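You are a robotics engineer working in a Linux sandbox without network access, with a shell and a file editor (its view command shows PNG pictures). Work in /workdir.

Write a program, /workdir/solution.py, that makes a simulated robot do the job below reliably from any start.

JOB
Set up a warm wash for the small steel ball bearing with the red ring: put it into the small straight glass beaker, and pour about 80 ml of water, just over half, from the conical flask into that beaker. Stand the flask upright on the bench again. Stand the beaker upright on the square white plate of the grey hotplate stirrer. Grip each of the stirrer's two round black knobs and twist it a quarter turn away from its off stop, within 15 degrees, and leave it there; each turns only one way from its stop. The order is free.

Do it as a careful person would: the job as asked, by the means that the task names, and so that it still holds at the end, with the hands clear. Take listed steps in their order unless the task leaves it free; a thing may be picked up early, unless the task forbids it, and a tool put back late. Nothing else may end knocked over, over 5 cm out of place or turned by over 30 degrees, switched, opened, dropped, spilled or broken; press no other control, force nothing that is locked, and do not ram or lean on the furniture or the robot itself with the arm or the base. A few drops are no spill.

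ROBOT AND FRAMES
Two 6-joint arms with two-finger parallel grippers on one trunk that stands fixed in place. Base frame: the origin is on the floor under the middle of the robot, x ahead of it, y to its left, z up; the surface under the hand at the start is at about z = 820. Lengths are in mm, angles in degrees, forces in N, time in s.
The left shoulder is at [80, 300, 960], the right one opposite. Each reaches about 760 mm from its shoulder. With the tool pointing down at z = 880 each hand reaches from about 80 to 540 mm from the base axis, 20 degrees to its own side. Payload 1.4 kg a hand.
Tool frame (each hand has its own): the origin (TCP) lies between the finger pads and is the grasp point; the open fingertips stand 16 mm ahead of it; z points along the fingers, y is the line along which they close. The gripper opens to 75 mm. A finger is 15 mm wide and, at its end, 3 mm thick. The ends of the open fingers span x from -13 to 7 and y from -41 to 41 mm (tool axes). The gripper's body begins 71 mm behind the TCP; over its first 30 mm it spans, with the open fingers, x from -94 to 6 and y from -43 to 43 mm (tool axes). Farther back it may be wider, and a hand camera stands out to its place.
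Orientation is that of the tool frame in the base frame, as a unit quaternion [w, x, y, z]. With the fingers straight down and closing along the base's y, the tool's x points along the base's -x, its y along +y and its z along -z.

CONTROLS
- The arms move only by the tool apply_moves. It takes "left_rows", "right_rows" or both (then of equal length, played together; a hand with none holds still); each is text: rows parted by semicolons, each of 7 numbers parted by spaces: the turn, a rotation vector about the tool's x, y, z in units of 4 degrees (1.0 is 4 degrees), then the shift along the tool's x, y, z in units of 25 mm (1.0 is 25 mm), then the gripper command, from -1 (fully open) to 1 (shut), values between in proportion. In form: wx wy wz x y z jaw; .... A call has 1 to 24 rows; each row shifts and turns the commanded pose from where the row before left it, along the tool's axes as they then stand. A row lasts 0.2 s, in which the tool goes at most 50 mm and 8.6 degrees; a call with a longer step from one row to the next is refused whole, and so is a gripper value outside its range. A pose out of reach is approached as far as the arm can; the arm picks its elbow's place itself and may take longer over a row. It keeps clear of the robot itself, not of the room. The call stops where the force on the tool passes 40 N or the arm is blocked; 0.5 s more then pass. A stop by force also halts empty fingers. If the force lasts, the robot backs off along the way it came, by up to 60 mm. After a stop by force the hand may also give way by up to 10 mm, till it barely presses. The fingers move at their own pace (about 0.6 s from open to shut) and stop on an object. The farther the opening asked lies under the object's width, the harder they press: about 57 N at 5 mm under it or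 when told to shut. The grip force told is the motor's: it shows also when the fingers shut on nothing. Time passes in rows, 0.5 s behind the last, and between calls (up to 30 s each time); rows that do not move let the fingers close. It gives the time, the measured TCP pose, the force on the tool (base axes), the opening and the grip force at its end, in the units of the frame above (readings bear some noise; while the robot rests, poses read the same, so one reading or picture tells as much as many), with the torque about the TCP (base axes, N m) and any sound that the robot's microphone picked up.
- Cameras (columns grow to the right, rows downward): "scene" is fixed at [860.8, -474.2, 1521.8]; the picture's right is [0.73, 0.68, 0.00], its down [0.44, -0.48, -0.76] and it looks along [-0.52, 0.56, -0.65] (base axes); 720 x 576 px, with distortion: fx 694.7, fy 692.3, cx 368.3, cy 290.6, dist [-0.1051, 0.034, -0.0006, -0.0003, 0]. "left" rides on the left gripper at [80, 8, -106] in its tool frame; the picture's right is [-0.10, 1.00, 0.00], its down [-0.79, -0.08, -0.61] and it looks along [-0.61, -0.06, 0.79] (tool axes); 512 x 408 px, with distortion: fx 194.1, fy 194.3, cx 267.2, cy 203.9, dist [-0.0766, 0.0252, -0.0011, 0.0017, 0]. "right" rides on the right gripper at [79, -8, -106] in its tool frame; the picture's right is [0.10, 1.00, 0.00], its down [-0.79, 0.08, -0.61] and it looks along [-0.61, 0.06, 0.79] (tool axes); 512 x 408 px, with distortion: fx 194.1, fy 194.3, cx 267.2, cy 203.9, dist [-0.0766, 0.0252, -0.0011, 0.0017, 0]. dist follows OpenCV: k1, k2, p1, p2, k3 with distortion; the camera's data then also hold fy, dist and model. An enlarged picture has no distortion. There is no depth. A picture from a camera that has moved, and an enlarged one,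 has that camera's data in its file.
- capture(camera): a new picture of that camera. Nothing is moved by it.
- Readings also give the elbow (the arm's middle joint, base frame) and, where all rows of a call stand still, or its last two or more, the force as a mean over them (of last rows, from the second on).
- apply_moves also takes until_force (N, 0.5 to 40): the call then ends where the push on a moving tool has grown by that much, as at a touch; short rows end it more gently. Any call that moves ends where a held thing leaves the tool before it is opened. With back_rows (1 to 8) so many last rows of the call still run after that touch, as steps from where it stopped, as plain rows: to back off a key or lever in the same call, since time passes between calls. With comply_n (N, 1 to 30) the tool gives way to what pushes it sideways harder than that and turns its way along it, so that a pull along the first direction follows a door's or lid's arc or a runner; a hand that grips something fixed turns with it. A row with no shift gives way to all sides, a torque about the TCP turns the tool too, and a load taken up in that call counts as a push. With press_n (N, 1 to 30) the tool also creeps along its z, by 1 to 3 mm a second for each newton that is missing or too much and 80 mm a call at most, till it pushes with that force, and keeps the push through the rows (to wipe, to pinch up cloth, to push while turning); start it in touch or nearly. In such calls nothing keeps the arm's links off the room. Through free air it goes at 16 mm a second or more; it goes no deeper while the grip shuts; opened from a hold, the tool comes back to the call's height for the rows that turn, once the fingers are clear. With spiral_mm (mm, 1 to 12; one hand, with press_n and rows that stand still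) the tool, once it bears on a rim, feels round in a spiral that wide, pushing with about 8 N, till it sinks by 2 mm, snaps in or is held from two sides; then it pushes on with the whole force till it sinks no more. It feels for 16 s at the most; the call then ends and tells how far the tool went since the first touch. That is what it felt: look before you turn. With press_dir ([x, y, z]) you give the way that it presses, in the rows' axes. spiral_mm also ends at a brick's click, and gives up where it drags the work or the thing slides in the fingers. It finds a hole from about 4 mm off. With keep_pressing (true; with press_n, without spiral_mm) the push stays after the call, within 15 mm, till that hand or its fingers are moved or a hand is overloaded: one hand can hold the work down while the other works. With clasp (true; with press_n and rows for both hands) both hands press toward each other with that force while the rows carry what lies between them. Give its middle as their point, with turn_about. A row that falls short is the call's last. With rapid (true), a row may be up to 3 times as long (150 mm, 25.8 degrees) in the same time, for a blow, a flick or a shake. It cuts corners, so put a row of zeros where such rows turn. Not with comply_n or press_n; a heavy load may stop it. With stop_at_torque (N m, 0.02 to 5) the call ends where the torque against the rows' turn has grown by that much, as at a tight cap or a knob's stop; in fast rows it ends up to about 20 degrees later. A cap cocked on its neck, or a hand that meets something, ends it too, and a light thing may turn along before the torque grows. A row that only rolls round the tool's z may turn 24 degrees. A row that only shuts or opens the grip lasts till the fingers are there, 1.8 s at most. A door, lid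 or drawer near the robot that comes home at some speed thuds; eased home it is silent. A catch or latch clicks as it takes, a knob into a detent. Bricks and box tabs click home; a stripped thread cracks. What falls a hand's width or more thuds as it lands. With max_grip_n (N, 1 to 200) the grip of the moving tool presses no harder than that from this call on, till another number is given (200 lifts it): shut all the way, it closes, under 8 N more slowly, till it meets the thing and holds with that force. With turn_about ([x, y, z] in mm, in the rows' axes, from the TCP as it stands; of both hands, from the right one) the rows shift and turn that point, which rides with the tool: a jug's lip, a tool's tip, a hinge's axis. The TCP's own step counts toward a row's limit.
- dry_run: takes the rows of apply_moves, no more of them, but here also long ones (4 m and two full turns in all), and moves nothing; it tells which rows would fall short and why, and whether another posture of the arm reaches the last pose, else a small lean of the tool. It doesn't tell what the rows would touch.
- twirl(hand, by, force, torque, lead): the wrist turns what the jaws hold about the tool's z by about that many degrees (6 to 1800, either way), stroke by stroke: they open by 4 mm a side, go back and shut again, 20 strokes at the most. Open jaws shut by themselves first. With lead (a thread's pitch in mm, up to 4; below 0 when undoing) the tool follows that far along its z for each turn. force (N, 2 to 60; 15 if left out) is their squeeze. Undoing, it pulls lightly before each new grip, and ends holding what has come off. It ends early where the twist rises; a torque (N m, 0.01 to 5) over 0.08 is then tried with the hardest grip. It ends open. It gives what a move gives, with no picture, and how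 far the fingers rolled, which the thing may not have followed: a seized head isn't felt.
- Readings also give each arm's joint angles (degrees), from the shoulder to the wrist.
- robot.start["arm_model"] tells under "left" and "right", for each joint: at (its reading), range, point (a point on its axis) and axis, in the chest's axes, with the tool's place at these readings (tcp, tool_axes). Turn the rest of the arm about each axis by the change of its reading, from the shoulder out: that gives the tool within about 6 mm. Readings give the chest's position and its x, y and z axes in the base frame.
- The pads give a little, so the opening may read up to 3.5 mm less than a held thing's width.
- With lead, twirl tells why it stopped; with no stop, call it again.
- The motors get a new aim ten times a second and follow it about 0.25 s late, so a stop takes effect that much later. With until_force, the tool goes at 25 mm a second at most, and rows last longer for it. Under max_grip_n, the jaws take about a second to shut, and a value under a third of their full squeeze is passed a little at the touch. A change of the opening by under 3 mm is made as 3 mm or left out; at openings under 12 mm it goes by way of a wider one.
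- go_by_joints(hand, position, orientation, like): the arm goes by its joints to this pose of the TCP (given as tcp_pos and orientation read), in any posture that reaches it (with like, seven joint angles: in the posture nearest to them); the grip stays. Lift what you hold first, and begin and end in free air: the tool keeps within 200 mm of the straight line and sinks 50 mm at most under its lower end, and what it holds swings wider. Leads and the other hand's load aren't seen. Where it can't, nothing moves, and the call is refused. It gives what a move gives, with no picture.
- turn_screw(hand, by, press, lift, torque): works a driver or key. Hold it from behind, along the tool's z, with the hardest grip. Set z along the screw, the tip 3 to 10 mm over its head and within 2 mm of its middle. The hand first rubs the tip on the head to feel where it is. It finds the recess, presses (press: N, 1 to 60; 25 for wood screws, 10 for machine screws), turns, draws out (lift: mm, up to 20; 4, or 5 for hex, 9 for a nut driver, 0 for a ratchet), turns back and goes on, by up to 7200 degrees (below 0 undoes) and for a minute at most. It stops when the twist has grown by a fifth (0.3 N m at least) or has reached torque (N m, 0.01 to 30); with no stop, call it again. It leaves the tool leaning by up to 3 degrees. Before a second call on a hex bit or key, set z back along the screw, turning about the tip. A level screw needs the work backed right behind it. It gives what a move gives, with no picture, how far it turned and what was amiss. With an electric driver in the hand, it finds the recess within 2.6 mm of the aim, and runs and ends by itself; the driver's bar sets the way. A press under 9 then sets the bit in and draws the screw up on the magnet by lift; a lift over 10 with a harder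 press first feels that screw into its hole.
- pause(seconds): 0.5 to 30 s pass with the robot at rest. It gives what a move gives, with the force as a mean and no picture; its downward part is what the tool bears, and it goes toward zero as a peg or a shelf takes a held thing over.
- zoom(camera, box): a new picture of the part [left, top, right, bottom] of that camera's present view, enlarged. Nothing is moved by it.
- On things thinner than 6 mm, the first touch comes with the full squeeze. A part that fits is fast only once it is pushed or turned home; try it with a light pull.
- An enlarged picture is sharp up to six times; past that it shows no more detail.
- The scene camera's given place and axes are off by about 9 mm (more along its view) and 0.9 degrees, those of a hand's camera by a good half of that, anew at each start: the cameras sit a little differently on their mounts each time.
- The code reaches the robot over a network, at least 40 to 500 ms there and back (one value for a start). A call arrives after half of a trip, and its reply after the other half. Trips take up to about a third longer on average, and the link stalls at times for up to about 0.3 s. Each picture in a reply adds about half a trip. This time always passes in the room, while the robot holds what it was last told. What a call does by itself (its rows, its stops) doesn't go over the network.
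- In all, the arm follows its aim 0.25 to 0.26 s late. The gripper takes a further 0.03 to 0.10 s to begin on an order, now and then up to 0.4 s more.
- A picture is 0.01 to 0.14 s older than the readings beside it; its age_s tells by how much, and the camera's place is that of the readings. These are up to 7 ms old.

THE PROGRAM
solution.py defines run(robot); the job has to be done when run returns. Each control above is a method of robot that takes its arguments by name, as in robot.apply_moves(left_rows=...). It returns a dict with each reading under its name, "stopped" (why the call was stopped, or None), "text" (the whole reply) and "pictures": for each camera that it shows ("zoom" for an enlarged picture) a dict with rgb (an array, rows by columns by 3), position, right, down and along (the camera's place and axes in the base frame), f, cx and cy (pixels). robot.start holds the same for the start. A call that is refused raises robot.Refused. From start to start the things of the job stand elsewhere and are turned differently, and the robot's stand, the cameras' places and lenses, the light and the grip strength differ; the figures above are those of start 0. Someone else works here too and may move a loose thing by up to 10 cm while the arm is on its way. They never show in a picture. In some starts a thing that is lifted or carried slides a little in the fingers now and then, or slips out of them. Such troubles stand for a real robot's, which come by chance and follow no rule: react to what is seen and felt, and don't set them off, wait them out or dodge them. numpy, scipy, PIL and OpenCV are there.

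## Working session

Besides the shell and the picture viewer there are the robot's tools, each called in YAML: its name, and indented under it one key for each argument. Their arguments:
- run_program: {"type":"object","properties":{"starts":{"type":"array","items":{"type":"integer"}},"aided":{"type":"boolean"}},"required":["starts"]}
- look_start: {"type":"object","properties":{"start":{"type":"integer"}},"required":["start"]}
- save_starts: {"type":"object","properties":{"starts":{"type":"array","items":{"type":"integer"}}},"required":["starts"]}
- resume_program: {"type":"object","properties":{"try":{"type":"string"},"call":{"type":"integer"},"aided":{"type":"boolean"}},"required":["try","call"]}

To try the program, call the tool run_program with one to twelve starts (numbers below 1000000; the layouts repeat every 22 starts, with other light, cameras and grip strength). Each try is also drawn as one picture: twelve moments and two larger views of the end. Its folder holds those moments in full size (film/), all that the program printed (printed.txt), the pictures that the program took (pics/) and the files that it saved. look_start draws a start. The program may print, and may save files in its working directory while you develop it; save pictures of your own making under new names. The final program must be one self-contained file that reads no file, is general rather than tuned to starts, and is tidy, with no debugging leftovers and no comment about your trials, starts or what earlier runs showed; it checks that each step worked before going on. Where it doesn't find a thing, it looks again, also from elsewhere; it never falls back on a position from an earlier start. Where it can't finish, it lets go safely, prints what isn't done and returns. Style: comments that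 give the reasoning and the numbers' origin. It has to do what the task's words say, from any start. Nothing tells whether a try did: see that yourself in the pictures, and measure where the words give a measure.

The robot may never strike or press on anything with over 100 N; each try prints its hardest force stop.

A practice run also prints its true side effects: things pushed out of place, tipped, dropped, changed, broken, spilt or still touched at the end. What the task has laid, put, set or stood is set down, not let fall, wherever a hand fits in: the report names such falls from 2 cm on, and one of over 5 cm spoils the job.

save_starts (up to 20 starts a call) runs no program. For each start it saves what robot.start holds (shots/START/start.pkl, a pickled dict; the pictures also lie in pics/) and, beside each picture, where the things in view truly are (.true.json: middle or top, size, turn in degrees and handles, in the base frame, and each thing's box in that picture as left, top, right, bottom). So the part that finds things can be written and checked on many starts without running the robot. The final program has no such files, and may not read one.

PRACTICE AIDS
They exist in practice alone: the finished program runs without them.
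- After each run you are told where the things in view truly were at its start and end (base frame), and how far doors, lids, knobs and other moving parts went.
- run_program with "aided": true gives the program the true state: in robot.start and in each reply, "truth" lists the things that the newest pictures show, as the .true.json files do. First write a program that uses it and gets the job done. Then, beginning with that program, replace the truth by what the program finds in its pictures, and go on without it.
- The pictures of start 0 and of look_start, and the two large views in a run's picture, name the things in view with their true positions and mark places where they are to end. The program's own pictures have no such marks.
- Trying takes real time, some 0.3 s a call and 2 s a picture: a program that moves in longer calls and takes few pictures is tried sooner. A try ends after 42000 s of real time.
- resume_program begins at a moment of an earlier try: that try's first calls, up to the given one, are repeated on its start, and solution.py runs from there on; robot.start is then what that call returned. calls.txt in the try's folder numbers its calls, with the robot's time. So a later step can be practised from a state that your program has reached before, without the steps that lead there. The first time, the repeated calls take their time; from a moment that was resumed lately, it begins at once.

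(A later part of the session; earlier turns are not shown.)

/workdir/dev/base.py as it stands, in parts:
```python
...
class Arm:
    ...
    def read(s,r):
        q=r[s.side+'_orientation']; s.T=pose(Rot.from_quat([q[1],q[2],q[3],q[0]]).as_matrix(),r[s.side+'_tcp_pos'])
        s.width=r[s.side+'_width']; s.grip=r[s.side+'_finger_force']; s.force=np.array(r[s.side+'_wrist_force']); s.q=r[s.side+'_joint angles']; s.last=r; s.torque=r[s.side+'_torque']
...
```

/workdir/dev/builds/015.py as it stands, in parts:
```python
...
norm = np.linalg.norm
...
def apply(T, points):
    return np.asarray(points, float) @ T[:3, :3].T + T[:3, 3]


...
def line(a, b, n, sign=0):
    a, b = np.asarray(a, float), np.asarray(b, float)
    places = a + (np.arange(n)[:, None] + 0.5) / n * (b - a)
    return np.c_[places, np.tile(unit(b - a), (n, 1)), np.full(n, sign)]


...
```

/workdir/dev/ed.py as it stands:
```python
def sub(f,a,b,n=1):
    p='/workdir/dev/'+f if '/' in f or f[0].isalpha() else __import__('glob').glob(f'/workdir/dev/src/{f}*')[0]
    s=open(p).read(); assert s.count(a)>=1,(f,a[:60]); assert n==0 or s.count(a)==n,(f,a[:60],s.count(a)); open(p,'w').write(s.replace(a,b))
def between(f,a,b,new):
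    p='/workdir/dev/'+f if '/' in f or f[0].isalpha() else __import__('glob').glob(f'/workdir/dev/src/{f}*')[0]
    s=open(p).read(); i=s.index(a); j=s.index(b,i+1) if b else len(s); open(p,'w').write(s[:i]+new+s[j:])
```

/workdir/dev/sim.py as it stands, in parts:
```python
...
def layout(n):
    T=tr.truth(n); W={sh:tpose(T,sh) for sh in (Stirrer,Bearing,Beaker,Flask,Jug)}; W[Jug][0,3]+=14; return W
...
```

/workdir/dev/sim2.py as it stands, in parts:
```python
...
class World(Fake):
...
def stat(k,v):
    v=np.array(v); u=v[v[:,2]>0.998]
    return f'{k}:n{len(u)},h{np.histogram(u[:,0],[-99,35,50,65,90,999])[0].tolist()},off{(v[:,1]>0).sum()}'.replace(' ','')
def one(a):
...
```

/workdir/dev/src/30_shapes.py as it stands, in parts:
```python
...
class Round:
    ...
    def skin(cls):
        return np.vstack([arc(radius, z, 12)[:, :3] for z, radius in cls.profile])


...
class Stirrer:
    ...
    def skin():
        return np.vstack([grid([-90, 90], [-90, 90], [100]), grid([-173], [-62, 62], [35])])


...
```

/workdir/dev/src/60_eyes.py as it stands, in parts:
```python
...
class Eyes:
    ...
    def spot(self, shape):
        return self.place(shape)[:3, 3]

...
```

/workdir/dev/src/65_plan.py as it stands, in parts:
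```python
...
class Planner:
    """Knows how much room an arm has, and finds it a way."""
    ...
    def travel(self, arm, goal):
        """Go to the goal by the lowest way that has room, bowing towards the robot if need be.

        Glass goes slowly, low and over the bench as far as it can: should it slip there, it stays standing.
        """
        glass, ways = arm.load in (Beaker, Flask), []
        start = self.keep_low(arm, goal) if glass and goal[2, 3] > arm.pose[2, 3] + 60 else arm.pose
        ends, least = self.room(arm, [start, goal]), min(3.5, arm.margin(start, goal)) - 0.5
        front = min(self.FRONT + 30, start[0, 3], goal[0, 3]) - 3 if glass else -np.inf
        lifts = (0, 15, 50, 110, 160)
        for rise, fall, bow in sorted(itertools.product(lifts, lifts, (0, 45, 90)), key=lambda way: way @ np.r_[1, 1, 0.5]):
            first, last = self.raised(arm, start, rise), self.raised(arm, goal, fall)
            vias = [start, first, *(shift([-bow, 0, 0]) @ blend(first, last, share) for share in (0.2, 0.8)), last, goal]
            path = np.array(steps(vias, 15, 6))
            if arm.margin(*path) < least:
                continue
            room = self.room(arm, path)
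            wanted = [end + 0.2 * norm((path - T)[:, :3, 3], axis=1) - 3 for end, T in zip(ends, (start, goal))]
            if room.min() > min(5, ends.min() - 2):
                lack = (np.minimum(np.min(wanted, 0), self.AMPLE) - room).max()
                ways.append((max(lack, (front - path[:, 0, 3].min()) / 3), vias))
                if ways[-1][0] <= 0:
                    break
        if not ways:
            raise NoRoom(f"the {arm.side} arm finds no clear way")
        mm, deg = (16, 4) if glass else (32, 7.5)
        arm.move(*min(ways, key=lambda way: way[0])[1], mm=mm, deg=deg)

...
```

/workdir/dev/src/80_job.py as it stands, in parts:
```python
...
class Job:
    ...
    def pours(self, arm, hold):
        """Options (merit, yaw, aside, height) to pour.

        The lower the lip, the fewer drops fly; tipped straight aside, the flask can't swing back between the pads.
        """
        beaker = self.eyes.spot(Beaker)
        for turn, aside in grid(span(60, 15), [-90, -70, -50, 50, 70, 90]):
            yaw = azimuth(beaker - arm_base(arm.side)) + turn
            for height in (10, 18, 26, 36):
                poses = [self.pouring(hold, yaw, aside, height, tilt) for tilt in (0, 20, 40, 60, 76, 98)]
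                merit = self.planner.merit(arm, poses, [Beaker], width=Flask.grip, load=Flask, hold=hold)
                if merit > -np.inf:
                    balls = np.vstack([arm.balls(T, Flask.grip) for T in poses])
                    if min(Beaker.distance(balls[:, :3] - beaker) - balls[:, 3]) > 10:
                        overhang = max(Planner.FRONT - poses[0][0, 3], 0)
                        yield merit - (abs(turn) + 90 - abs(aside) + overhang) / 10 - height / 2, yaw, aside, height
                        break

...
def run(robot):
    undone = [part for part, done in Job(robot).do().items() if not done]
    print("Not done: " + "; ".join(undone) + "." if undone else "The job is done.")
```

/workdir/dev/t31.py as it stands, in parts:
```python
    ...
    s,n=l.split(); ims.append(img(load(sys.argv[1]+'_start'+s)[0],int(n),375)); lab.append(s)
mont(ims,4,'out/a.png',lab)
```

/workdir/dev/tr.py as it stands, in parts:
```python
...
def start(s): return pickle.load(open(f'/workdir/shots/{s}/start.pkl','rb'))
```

```bash
cd /workdir/dev && python3 - <<'E'
from ed import *
sub('65',"""        front = min(self.FRONT + 30, start[0, 3], goal[0, 3]) - 3 if glass else -np.inf
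""","")
sub('65',"""                lack = (np.minimum(np.min(wanted, 0), self.AMPLE) - room).max()
                ways.append((max(lack, (front - path[:, 0, 3].min()) / 3), vias))
                if ways[-1][0] <= 0:
                    break
""","""                lack = max((np.minimum(np.min(wanted, 0), self.AMPLE) - room).max(), 0)
                overhang = max(self.FRONT - path[:, 0, 3].min(), 0)
                ways.append((lack + glass * (rise + fall + overhang) / 15, vias))
                if not lack:
                    break
""")
E
python3 sim2.py 'range(22)' '[0]'
```

```text
0/0 t154 cpu9 m11 flas:r25 [-7,-50,18] bear:l72 beak:r25 kl kr  f:n88,h[49,35,4,0,0],off12 b:n45,h[20,3,3,7,12],off0 
1/0 t156 cpu5 m9 flas:r16 [46,-50,10] bear:l72 beak:r25 kl kr  f:n86,h[86,0,0,0,0],off92 b:n49,h[23,3,3,8,12],off0 
2/0 t158 cpu5 m9 flas:r16 [72,50,10] bear:l62 beak:r21 kl kl  f:n84,h[52,32,0,0,0],off0 b:n55,h[29,4,3,7,12],off0 
3/0 t154 cpu6 m8 flas:l16 [-16,50,10] bear:l62 beak:l21 kl kl  f:n72,h[72,0,0,0,0],off0 b:n38,h[24,1,1,1,11],off0 
4/0 t156 cpu4 m11 flas:r16 [48,-70,26] bear:l52 beak:l25 kl kl  f:n102,h[49,53,0,0,0],off0 b:n46,h[20,3,4,6,13],off0 
5/0 t162 cpu9 m10 flas:l16 [-31,-50,10] bear:l72 beak:r13 kl kr  f:n102,h[29,7,5,11,50],off107 b:n49,h[26,6,3,3,11],off0 
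6/0 t163 cpu10 m10 flas:l16 [-36,-50,10] bear:l72 beak:l21 kl kl  f:n119,h[29,8,5,17,60],off108 b:n52,h[27,3,2,7,13],off8 
7/0 t157 cpu6 m11 flas:r16 [85,50,10] bear:l72 beak:r25 kl kr  f:n83,h[38,45,0,0,0],off0 b:n55,h[27,3,4,8,13],off0 
8/0 t160 cpu5 m11 flas:r25 [35,-50,18] bear:r52 beak:r25 kl kr  f:n100,h[69,31,0,0,0],off113 b:n52,h[25,5,3,7,12],off0 
9/0 t168 cpu10 m9 flas:l16 [-17,-50,10] bear:r42 beak:r21 kl kl  f:n112,h[30,12,11,20,39],off0 b:n49,h[22,4,3,7,13],off0 
10/0 t153 cpu8 m10 flas:r16 [66,50,10] bear:l72 beak:r13 kl kr  f:n68,h[35,33,0,0,0],off0 b:n52,h[27,3,3,6,13],off0 
11/0 t160 cpu5 m9 flas:r25 [13,-50,18] bear:l62 beak:r25 kl kr  f:n106,h[71,35,0,0,0],off20 b:n47,h[19,3,4,8,13],off0 
12/0 t154 cpu5 m10 flas:r16 [83,50,10] bear:l72 beak:r13 kl kr  f:n74,h[47,27,0,0,0],off0 b:n51,h[28,5,3,4,11],off0 
13/0 t158 cpu6 m14 flas:r25 [3,-50,18] bear:l52 beak:r25 kl kr  f:n106,h[19,87,0,0,0],off0 b:n39,h[25,1,1,2,10],off0 
14/0 t158 cpu4 m6 flas:r25 [43,-70,36] bear:l62 beak:r17 kl kr  f:n100,h[39,37,24,0,0],off0 b:n49,h[23,3,3,7,13],off0 
15/0 t161 cpu7 m9 flas:r16 [28,-70,26] bear:l52 beak:r13 kl kr  f:n98,h[48,50,0,0,0],off0 b:n48,h[21,4,4,6,13],off0 
16/0 t158 cpu7 m11 flas:r16 [86,50,10] bear:l62 beak:r25 kl kr  f:n91,h[52,39,0,0,0],off0 b:n57,h[28,4,4,7,14],off0 
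17/0 t164 cpu9 m5 flas:l16 [-16,-50,10] bear:l72 beak:r13 kl kr  f:n102,h[61,7,5,9,20],off52 b:n51,h[25,4,3,6,13],off0 
18/0 t155 cpu5 m9 flas:r16 [85,50,10] bear:l72 beak:r13 kl kr  f:n77,h[46,31,0,0,0],off0 b:n56,h[30,4,3,6,13],off8 
19/0 t161 cpu5 m11 flas:l16 [9,50,10] bear:l52 beak:r25 kl kr  f:n84,h[71,13,0,0,0],off0 b:n50,h[19,3,7,9,12],off0 
20/0 t169 cpu10 m9 flas:l25 [-9,-50,18] bear:l52 beak:r25 kl kr  f:n119,h[24,21,11,20,43],off82 b:n57,h[29,3,3,9,13],off0 
21/0 t155 cpu5 m10 flas:r25 [65,50,18] bear:l72 beak:r25 kl kr  f:n79,h[35,44,0,0,0],off0 b:n52,h[26,4,3,7,12],off0 
```

```bash
cd /workdir/dev && cat > t32.py <<'E'
from sim2 import *
import cv2
def draw(n):
    rng=np.random.default_rng(n); W=layout(n); W0={k:v.copy() for k,v in W.items()}; w=World(W,rng,None); path=[]
    st=w.step
    def hook(k):
        st(k)
        if k in w.held and w.held[k][0] is Flask: path.append(apply(W[Flask],[0,0,0]))
    w.hook=hook
    with contextlib.redirect_stdout(io.StringIO()): run(w)
    im=np.full((330,540,3),255,np.uint8); s=0.6
    P=lambda p:(int(270-p[1]*s),int(330-(p[0]-280)*s))
    e=W0[Stirrer][0,3]-376; cv2.line(im,P([e,-500]),P([e,500]),(0,0,0))
    for sh,T in W0.items():
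        pts=np.array([P(p) for p in apply(T,sh.skin())]); cv2.polylines(im,[cv2.convexHull(pts)],True,(90,90,90)); cv2.putText(im,sh.name[:4],P(T[:3,3]),0,0.4,(0,0,0))
    for p in path: cv2.circle(im,P(p),2,(0,int(255-min(255,(p[2]-820)*2)),int(min(255,(p[2]-820)*2))),-1)
    cv2.putText(im,str(n),(5,20),0,0.6,(0,0,0)); return im
ns=eval(sys.argv[1]); ims=[draw(n) for n in ns]
cv2.imwrite('out/a.png',np.vstack([np.hstack(ims[i:i+2]) for i in range(0,len(ims),2)]))
E
python3 t32.py '[5,6,9,17,20,8]'
```

```text
(no output)
```

View /workdir/dev/out/a.png

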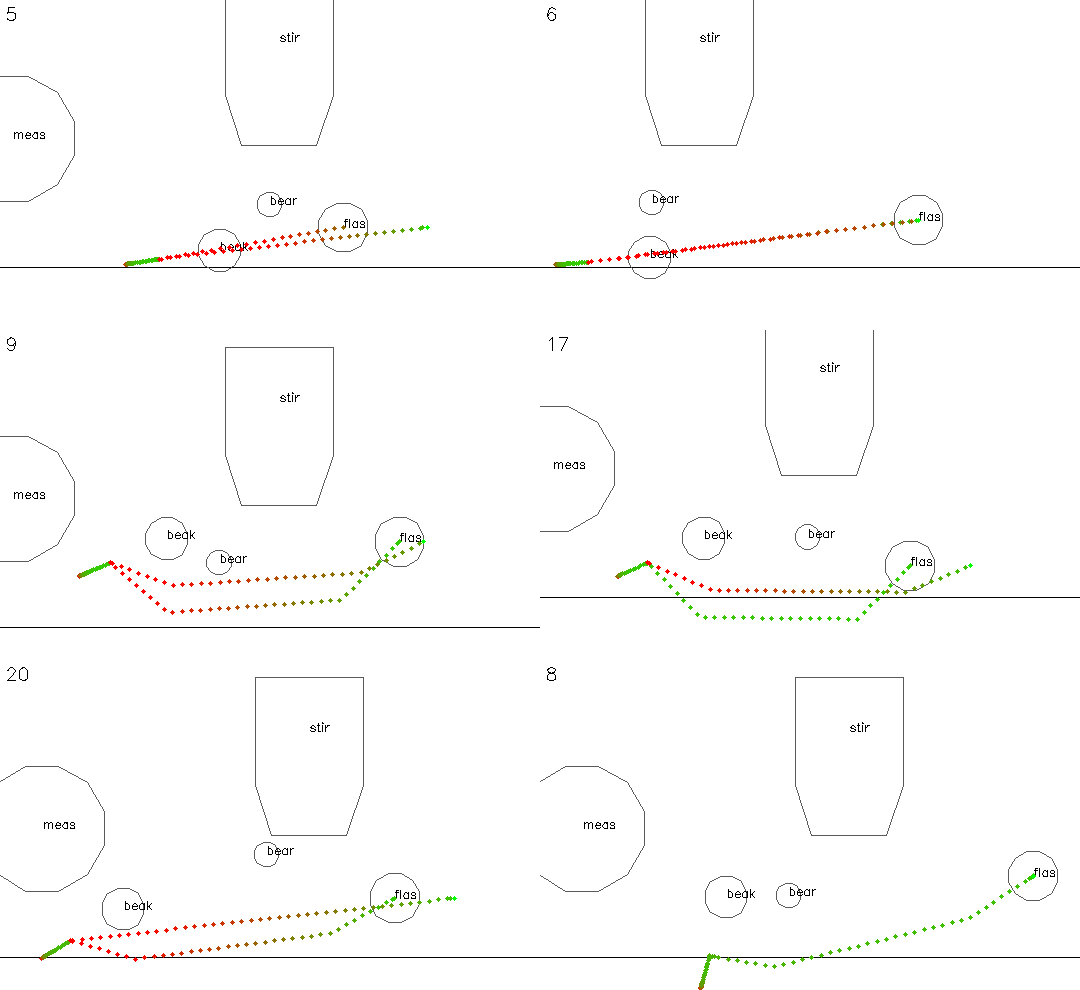

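```bash
cd /workdir/dev && python3 - <<'E'
from ed import *
sub('80',"""                        overhang = max(Planner.FRONT - poses[0][0, 3], 0)
                        yield merit - (abs(turn) + 90 - abs(aside) + overhang) / 10 - height / 2, yaw, aside, height
""","""                        way = norm(poses[0][:3, 3] - self.eyes.spot(Flask)) + max(Planner.FRONT - poses[0][0, 3], 0)
                        yield merit - (abs(turn) + 90 - abs(aside) + way / 2) / 10 - height / 2, yaw, aside, height
""")
s=open('sim2.py').read()
s=s.replace("off{(v[:,1]>0).sum()}'","off{(u[:,1]>10).sum()}'")
open('sim2.py','w').write(s)
E
python3 sim2.py 'range(22)' '[0]'
```

```text
0/0 t152 cpu6 m11 flas:l16 [-17,50,10] bear:l72 beak:r25 kl kr  f:n60,h[60,0,0,0,0],off0 b:n45,h[20,3,3,7,12],off0 
1/0 t153 cpu5 m9 flas:r16 [46,50,10] bear:l72 beak:r25 kl kr  f:n72,h[45,27,0,0,0],off0 b:n49,h[23,3,3,8,12],off0 
2/0 t158 cpu4 m9 flas:r16 [72,50,10] bear:l62 beak:r21 kl kl  f:n84,h[52,32,0,0,0],off0 b:n55,h[29,4,3,7,12],off0 
3/0 t154 cpu6 m8 flas:l16 [-16,50,10] bear:l62 beak:l21 kl kl  f:n72,h[72,0,0,0,0],off0 b:n38,h[24,1,1,1,11],off0 
4/0 t156 cpu4 m11 flas:r16 [48,-70,26] bear:l52 beak:l25 kl kl  f:n102,h[49,53,0,0,0],off0 b:n46,h[20,3,4,6,13],off0 
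5/0 t147 cpu6 m10 flas:r25 [47,50,18] bear:l72 beak:r13 kl kr  f:n51,h[35,16,0,0,0],off0 b:n49,h[26,6,3,3,11],off0 
6/0 t153 cpu5 m10 flas:l16 [24,50,10] bear:l72 beak:l21 kl kl  f:n72,h[72,0,0,0,0],off19 b:n52,h[27,3,2,7,13],off0 
7/0 t157 cpu6 m11 flas:r16 [85,50,10] bear:l72 beak:r25 kl kr  f:n83,h[38,45,0,0,0],off0 b:n55,h[27,3,4,8,13],off0 
8/0 t156 cpu4 m11 flas:r25 [35,70,36] bear:r52 beak:r25 kl kr  f:n80,h[33,26,21,0,0],off0 b:n52,h[25,5,3,7,12],off0 
9/0 t159 cpu6 m9 flas:r16 [33,-50,10] bear:r42 beak:r21 kl kl  f:n88,h[51,37,0,0,0],off0 b:n49,h[22,4,3,7,13],off0 
10/0 t153 cpu7 m10 flas:r16 [66,50,10] bear:l72 beak:r13 kl kr  f:n68,h[35,33,0,0,0],off0 b:n52,h[27,3,3,6,13],off0 
11/0 t159 cpu4 m9 flas:r16 [28,-50,10] bear:l62 beak:r25 kl kr  f:n98,h[57,41,0,0,0],off0 b:n47,h[19,3,4,8,13],off0 
12/0 t154 cpu5 m10 flas:r16 [83,50,10] bear:l72 beak:r13 kl kr  f:n74,h[47,27,0,0,0],off0 b:n51,h[28,5,3,4,11],off0 
13/0 t159 cpu6 m14 flas:r16 [3,-50,10] bear:l52 beak:r25 kl kr  f:n107,h[41,66,0,0,0],off0 b:n39,h[25,1,1,2,10],off0 
14/0 t158 cpu4 m6 flas:r25 [43,-70,36] bear:l62 beak:r17 kl kr  f:n100,h[39,37,24,0,0],off0 b:n49,h[23,3,3,7,13],off0 
15/0 t162 cpu4 m7 flas:l16 [-12,50,10] bear:l52 beak:r13 kl kr  f:n81,h[62,19,0,0,0],off0 b:n48,h[21,4,4,6,13],off0 
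16/0 t162 cpu5 m11 flas:l16 [7,50,10] bear:l62 beak:r25 kl kr  f:n85,h[85,0,0,0,0],off0 b:n57,h[28,4,4,7,14],off0 
17/0 t157 cpu5 m7 flas:l16 [-16,50,10] bear:l72 beak:r13 kl kr  f:n72,h[45,27,0,0,0],off0 b:n51,h[25,4,3,6,13],off0 
18/0 t155 cpu5 m9 flas:r16 [85,50,10] bear:l72 beak:r13 kl kr  f:n77,h[46,31,0,0,0],off0 b:n56,h[30,4,3,6,13],off0 
19/0 t161 cpu5 m11 flas:l16 [9,50,10] bear:l52 beak:r25 kl kr  f:n84,h[71,13,0,0,0],off0 b:n50,h[19,3,7,9,12],off0 
20/0 t160 cpu5 m9 flas:l16 [21,50,10] bear:l52 beak:r25 kl kr  f:n79,h[79,0,0,0,0],off0 b:n57,h[29,3,3,9,13],off0 
21/0 t155 cpu5 m10 flas:r25 [65,50,18] bear:l72 beak:r25 kl kr  f:n79,h[35,44,0,0,0],off0 b:n52,h[26,4,3,7,12],off0 
```

```bash
cd /workdir/dev && (python3 sim2.py 'range(22)' '[1,2,3]' > out/sim2.txt 2>&1; cut -c1-260 out/sim2.txt | grep -E "Trouble|Not done|\{|Error" | sed 's/ f:n.*off[0-9]* / /')
```

```text
4/1 t213 cpu9 m11 flas:r16 MOVE beak[17. 80.] beak:l25 flas:r16 [28,50,10] bear:l62 beak:l25 kl kl  Trouble: there is no room to bring the flask over the beaker. Trouble: no hand has room to take the flask 
```

```bash
cd /workdir/dev && cat src/10_geom.py src/15_kin.py src/20_vision.py
```

```text
import contextlib
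import itertools
import re
from types import SimpleNamespace

import cv2
import numpy as np
from scipy.ndimage import maximum_filter1d
from scipy.spatial.distance import cdist
from scipy.spatial.transform import Rotation

# ---------------------------------------------------------------- geometry
# Poses are 4 x 4 matrices; lengths are in mm and angles in degrees.

UP = np.array([0.0, 0.0, 1.0])
norm = np.linalg.norm


def unit(v):
    v = np.asarray(v, float)
    return v / np.maximum(norm(v, axis=-1, keepdims=True), 1e-9)


def rot(v):
    return cv2.Rodrigues(np.radians(np.asarray(v, float)))[0]


def rotvec(R):
    return Rotation.from_matrix(R[:3, :3]).as_rotvec(degrees=True)


def pose(R, p):
    T = np.eye(4)
    T[:3, :3], T[:3, 3] = R[:3, :3], p
    return T


def shift(p):
    return pose(np.eye(3), p)


def shifts(points):
    poses = np.tile(np.eye(4), (len(points), 1, 1))
    poses[:, :3, 3] = points
    return poses


def twist(v):
    """The pose made of a rotation vector v[:3] and a shift v[3:]."""
    return pose(rot(v[:3]), v[3:])


def untwist(T):
    return np.r_[rotvec(T), T[:3, 3]]


def inv(T):
    return pose(T[:3, :3].T, -T[:3, :3].T @ T[:3, 3])


def apply(T, points):
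    return np.asarray(points, float) @ T[:3, :3].T + T[:3, 3]


def turn_about(point, v):
    R = rot(v)
    return pose(R, point - R @ point)


def heading(angle):
    return np.array([np.cos(np.radians(angle)), np.sin(np.radians(angle)), 0.0])


def azimuth(v):
    return np.degrees(np.arctan2(v[1], v[0]))


def attitude(yaw, pitch, roll=0.0):
    """Tool axes for fingers that head towards yaw and dip by pitch (90: straight down)."""
    level = np.array([[0.0, 0, 1], [0, 1, 0], [-1, 0, 0]])
    return rot([0, 0, yaw]) @ rot([0, pitch, 0]) @ level @ rot([0, 0, roll])


def blend(A, B, share):
    return pose(A[:3, :3] @ rot(share * rotvec(inv(A) @ B)), A[:3, 3] + share * (B - A)[:3, 3])


def steps(poses, mm, deg):
    """The straight legs between the poses, cut into steps; the first pose is left out."""
    out = []
    for A, B in zip(poses, poses[1:]):
        leg = untwist(inv(A) @ B)
        n = max(1, int(np.ceil(max(norm(leg[:3]) / deg, norm(leg[3:]) / mm))))
        out += [blend(A, B, k / n) for k in range(1, n + 1)]
    return out


def grid(*axes):
    return np.stack(np.meshgrid(*axes, indexing="ij"), -1).reshape(-1, len(axes)).astype(float)


def span(half, step):
    n = int(np.ceil(half / step))
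    return np.arange(-n, n + 1) * step


# ---------------------------------------------------------------- the arms' build
# Lengths from robot.start["arm_model"]. The angles used here: the base's heading, the
# elevations of upper arm, forearm and wrist link, the wrist's yaw, and the roll.

SIDES = {"left": 1, "right": -1}
SHOULDER, UPPER_ARM, FOREARM, WRIST_LINK = 20.0, 264.0, 252.2, 74.0
TCP_FROM_WRIST = np.array([44.0, 0.0, 166.3])
HAND_CAMERA = np.array([80.0, 0.0, -106.0])
OPEN = 75.0


def arm_base(side):
    return np.array([60.0, 300.0 * SIDES[side], 960.0])


def joints(side, T):
    """The angles that bring the tool to T; the arm is straight where T is out of reach."""
    x, z = T[:3, 0], T[:3, 2]
    wrist = T[:3, 3] - T[:3, :3] @ TCP_FROM_WRIST - arm_base(side)
    ahead = unit(wrist * [1, 1, 0])
    aside = np.array([-ahead[1], ahead[0], 0.0])
    link, yaw = np.arctan2(z[2], z @ ahead), np.arcsin(np.clip(z @ aside, -1, 1))
    along, across = np.cos(link) * ahead + np.sin(link) * UP, np.cos(link) * UP - np.sin(link) * ahead
    roll = np.arctan2(x @ (np.cos(yaw) * aside - np.sin(yaw) * along), -x @ across)
    out, up = (wrist - WRIST_LINK * along) @ ahead - SHOULDER, wrist[2] - WRIST_LINK * along[2]
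    far, slope = np.clip(np.hypot(out, up), 20, UPPER_ARM + FOREARM - 1e-3), np.arctan2(up, out)
    upper = slope + np.arccos((UPPER_ARM ** 2 + far ** 2 - FOREARM ** 2) / (2 * UPPER_ARM * far))
    fore = slope - np.arccos((FOREARM ** 2 + far ** 2 - UPPER_ARM ** 2) / (2 * FOREARM * far))
    return np.degrees([np.arctan2(ahead[1], ahead[0]), upper, fore, link, yaw, roll])


def links(side, q):
    """The tool's pose, and the places of shoulder, elbow, forearm's end, wrist and its motor."""
    ahead, angles = heading(q[0]), np.radians([0, q[1], q[2], q[3], q[3] + 90])[:, None]
    lengths = np.array([[SHOULDER], [UPPER_ARM], [FOREARM], [WRIST_LINK], [50.0]])
    places = arm_base(side) + np.cumsum(lengths * (np.cos(angles) * ahead + np.sin(angles) * UP), 0)
    R = attitude(q[0], -q[3]) @ rot([-q[4], 0, 0]) @ rot([0, 0, q[5]])
    return pose(R, places[3] + R @ TCP_FROM_WRIST), places


def joint_margin(q):
    """Degrees left to the nearest end of a joint's range (arm_model) or to a straight elbow."""
    bend, dip = q[1] - q[2], q[2] - q[3] - 13.8  # the forearm is cranked by 13.8 degrees
    return min(q[1] + 28, 178 - q[1], bend - 6, 161 - bend, 88 - abs(dip), 80 - abs(q[4]), 118 - abs(q[5]))


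# Balls (x, y, z, radius) in the tool's axes. A finger is a wedge; its y counts from the pad.
FINGER_BALLS = np.array([(3, 1, 12, 4), (-4, 1, 12, 4), (3, 3, 0, 5), (-14, 3, 0, 5), (1, 5, -15, 7), (-22, 5, -15, 7),
                         (-1, 8, -33, 10), (-17, 8, -33, 10), (-33, 8, -33, 10),
                         (-6, 13, -56, 15), (-32, 13, -56, 15), (-56, 13, -58, 14), (-76, 13, -66, 13)], float)
BODY_BALLS = np.array([(x, y, -87, 17) for x in (-10, -44, -78) for y in (-28, 0, 28)]
                      + [(-44, 0, z, 31) for z in (-125, -160, -195)]  # the motors
                      + [(10, 0, -128, 8), (35, 0, -124, 8), (60, 0, -119, 10)]  # the camera's stalk
                      + [(86, y, -114, 15) for y in (-8, 8)], float)


def hand_balls(width):
    finger = FINGER_BALLS + [0, width / 2, 0, 0]
    return np.vstack([finger, finger * [1, -1, 1, 1], BODY_BALLS])


def arm_balls(places):
    """Balls along upper arm and forearm, and on the wrist's motor."""
    share = np.linspace(0, 1, 6)[:, None]
    middles = np.vstack([places[0] + share * (places[1] - places[0]),
                         places[1] + share * (places[2] - places[1]), places[4]])
    return np.c_[middles, np.full(len(middles), 40.0)]


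# ---------------------------------------------------------------- pictures and outlines

class Picture:
    """A picture with its lens, its pose as read, and its edges."""

    def __init__(self, data, camera="scene", tool=None, shrink=1.0):
        self.camera, self.tool = camera, tool
        self.angles = None if tool is None else joints(camera, tool)
        self.rgb = np.ascontiguousarray(data["rgb"])
        full = np.array(self.rgb.shape[1::-1])
        self.size = np.round(full * min(shrink, 1.0)).astype(int)
        self.rgb = cv2.resize(self.rgb, tuple(self.size.tolist()), interpolation=cv2.INTER_AREA)
        u, _, vt = np.linalg.svd(np.array([data["right"], data["down"], data["along"]]).T)
        self.read_pose = pose(u @ vt, data["position"])
        self.pose = self.read_pose
        self.f = np.array([data["f"], data.get("fy", data["f"])]) * self.size / full
        self.centre = (np.array([data["cx"], data["cy"]]) + 0.5) * self.size / full - 0.5
        self.dist = np.array(data.get("dist", np.zeros(5)), float)
        self.grey = cv2.cvtColor(self.rgb, cv2.COLOR_RGB2GRAY).astype(np.float32)
        self.free = np.ones(self.grey.shape, np.float32)  # 0 where the robot hides the view
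        self._edges = {}

    def project(self, q):
        """Pixels of points in the camera's axes; what lies behind it lands far outside."""
        z = np.maximum(q[..., 2], 1.0)
        x, y = np.clip(q[..., 0] / z, -3, 3), np.clip(q[..., 1] / z, -3, 3)
        if self.dist.any():
            k1, k2, p1, p2, k3 = self.dist.tolist()
            r = x * x + y * y
            x, y = (x * k + 2 * p1 * x * y + p2 * (r + 2 * x * x),
                    y * k + p1 * (r + 2 * y * y) + 2 * p2 * x * y)
        return np.stack([x, y], -1) * self.f + self.centre

    def pixels(self, points):
        return self.project(apply(inv(self.pose), points))

    def hide(self, points):
        """Mask the convex hull of points in the base frame, with a margin of a degree."""
        hull = cv2.convexHull(self.pixels(points).astype(np.int32))
        cv2.fillConvexPoly(self.free, hull, 0)
        cv2.polylines(self.free, [hull], True, 0, int(4 + 0.02 * self.f[0]))

    def hide_balls(self, balls):
        for middle, radius in zip(apply(inv(self.pose), balls[:, :3]), balls[:, 3]):
            if middle[2] > 0.5 * norm(middle):
                size = self.f[0] * (radius + 4) * norm(middle) / middle[2] ** 2
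                cv2.circle(self.free, tuple(self.project(middle).astype(int).tolist()), int(size), 0, -1)

    def redness(self):
        r, g, b = self.rgb.astype(np.float32).transpose(2, 0, 1)
        return np.clip(r - g - np.maximum(g - b, 0) - 20, 0, None)  # yellow and warm greys give 0

    def edges(self, red=False):
        """Four layers: the gradient, and the same at twice its angle, which has no sign.

        Each is scaled by the strongest gradient nearby, so that a faint line of glass counts
        as much as a hard edge; the floor keeps grain and the bench's mottle from counting.
        """
        if red not in self._edges:
            image = cv2.GaussianBlur(self.redness() if red else self.grey, (0, 0), 0.7)
            gx, gy = (cv2.Scharr(image, cv2.CV_32F, *d) / 32 for d in ((1, 0), (0, 1)))
            power = gx * gx + gy * gy
            floor = 25.0 if red else max(1.5, 10 * float(np.percentile(power, 30)))
            shading = cv2.GaussianBlur(gx, (0, 0), 3) ** 2 + cv2.GaussianBlur(gy, (0, 0), 3) ** 2
            scale = cv2.dilate(power, np.ones((5, 5))) + floor + 2 * shading
            double = cv2.GaussianBlur(np.dstack([gx * gx - gy * gy, 2 * gx * gy]), (0, 0), 0.9)
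            self._edges[red] = np.dstack([np.dstack([gx, gy]) / np.sqrt(scale)[..., None],
                                          1.6 * double / scale[..., None]]) * self.free[..., None]
        return self._edges[red]


def sample(image, uv):
    """The image's values at an array of pixels, 0 outside."""
    count = uv.size // 2  # remap takes no more than 32767 rows or columns
    flat = np.resize(uv.astype(np.float32), (count // 512 + 1, 512, 2))
    values = cv2.remap(image, flat, None, cv2.INTER_LINEAR).reshape((-1,) + image.shape[2:])
    return values[:count].reshape(uv.shape[:-1] + image.shape[2:])


# An outline is an array with a row for each edge point of a thing, in the thing's own axes:
# place (3), direction (3), and 1 or -1 where the picture is brighter or darker to the left
# of that direction (0: either, as on glass).

def line(a, b, n, sign=0):
    a, b = np.asarray(a, float), np.asarray(b, float)
    places = a + (np.arange(n)[:, None] + 0.5) / n * (b - a)
    return np.c_[places, np.tile(unit(b - a), (n, 1)), np.full(n, sign)]


def arc(radius, z, n, sign=0, start=0.0, end=360.0):
    a = np.radians(start + (np.arange(n) + 0.5) / n * (end - start))
    c, s, zero = np.cos(a), np.sin(a), np.zeros(n)
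    return np.c_[radius * c, radius * s, zero + z, -s, c, zero, zero + sign]


def flanks(eye, low, high, n, sign=0):
    """Both silhouette lines of a cone between two (radius, z) rings, seen from eye."""
    slope = (high[0] - low[0]) / (high[1] - low[1])
    cos = (low[0] + slope * (eye[2] - low[1])) / max(norm(eye[:2]), 1e-6)
    half = np.degrees(np.arccos(np.clip(cos, -1, 1)))
    parts = []
    for side in (1, -1):
        out = heading(azimuth(eye) + side * half)
        parts.append(line(out * low[0] + UP * low[1], out * high[0] + UP * high[1], n, sign * side))
    return np.vstack(parts)


def moved(outline, T):
    return np.c_[apply(T, outline[:, :3]), outline[:, 3:6] @ T[:3, :3].T, outline[:, 6]]


def trace(picture, outline, poses):
    """Pixels, normals and edge weights of an outline at poses (..., 4, 4) in the camera's axes."""
    turn = np.swapaxes(poses[..., :3, :3], -1, -2)
    q = outline[:, :3] @ turn + poses[..., None, :3, 3]
    uv = picture.project(q)
    along = unit(picture.project(q + 0.1 * outline[:, 3:6] @ turn) - uv)
    nx, ny, sign = along[..., 1], -along[..., 0], outline[:, 6]
    either = sign == 0
    weights = np.stack([sign * nx, sign * ny, either * (nx * nx - ny * ny), either * 2 * nx * ny], -1)
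    return uv, np.stack([nx, ny], -1), weights


class Match:
    """An outline drawn onto a picture's edges: pose in the camera's axes, its weight, a score."""

    REACH = np.arange(-9, 9.1, 0.5)  # pixels searched to each side of the outline

    def __init__(self, picture, shape, T, freedom, window=3.0):
        """freedom: how far turns and shifts in the thing's axes may stray from T (one sigma)."""
        edges, start = picture.edges(shape.red), T
        prior = np.diag(1 / np.square(np.asarray(freedom, float)))
        nudges = np.array([twist(0.01 * e) for e in np.eye(6)])
        for width in np.r_[np.geomspace(window, 1.2, 8), [1.2] * 5]:
            outline = shape.outline(inv(T)[:3, 3])
            uv, normal, weights = trace(picture, outline, T)
            found = sample(edges, uv[:, None] + self.REACH[:, None] * normal[:, None])
            found = np.maximum(np.einsum("nkc,nc->nk", found, weights), 0)
            pull = found ** 3 * np.exp(-0.5 * (self.REACH / width) ** 2)
            miss = pull @ self.REACH / (pull.sum(1) + 1e-6)
            # Neighbouring points err alike, so all count as some 20 of half a pixel each.
            trust = np.minimum(pull.max(1), 0.5) * 160 / len(uv)
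            J = np.einsum("jnc,nc->nj", trace(picture, outline, T @ nudges)[0] - uv, normal) / 0.01
            self.weight = J.T @ (J * trust[:, None])
            T = T @ twist(np.linalg.solve(
                self.weight + prior, 1.3 * J.T @ (trust * miss) - prior @ untwist(inv(start) @ T)))
        self.T, self.picture = T, picture
        seen = sample(picture.free, uv)
        self.seen = seen.mean()
        # Hidden points don't count against it, unless they are more than a third.
        self.score = np.minimum(found[:, abs(self.REACH) <= 1].max(1), 0.8).mean() / 0.8 / max(self.seen, 0.67)

    @property
    def pose(self):
        return self.picture.pose @ self.T


def rate(picture, shape, poses, blur):
    """How well the outline lies on the picture's edges at each of many poses in the camera's axes."""
    edges = cv2.GaussianBlur(picture.edges(shape.red), (0, 0), blur)
    eyes = -np.einsum("nji,nj->ni", poses[:, :3, :3], poses[:, :3, 3])
    # One outline serves all poses that are seen from within a few degrees of each other.
    groups = np.round(unit(eyes) * 7) @ [1, 20, 400]
    scores = np.zeros(len(poses))
    for group in np.unique(groups):
        members = np.flatnonzero(groups == group)
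        outline = shape.outline(eyes[members].mean(0))[::2]
        for part in np.array_split(members, 1 + len(members) // 2000):
            uv, _, weights = trace(picture, outline, poses[part])
            scores[part] = np.einsum("pnc,pnc->p", sample(edges, uv), weights) / len(outline)
    return scores


def search(picture, shape, poses, freedom=None, blur=1.0, keep=5):
    """The best match from the most promising of many poses in the camera's axes."""
    scores = rate(picture, shape, poses, blur)
    ends = picture.project(poses[:, None, :3, 3] + poses[:, None, :3, 2] * [[0], [shape.height]])
    matches = []
    for _ in range(keep):
        best = np.argmax(scores)
        matches.append(Match(picture, shape, poses[best], freedom or shape.freedom, max(2.0, 1.6 * blur)))
        scores[abs(ends - ends[best]).max((1, 2)) < 3 * blur] = -1
    return max(matches, key=lambda match: match.score)
```

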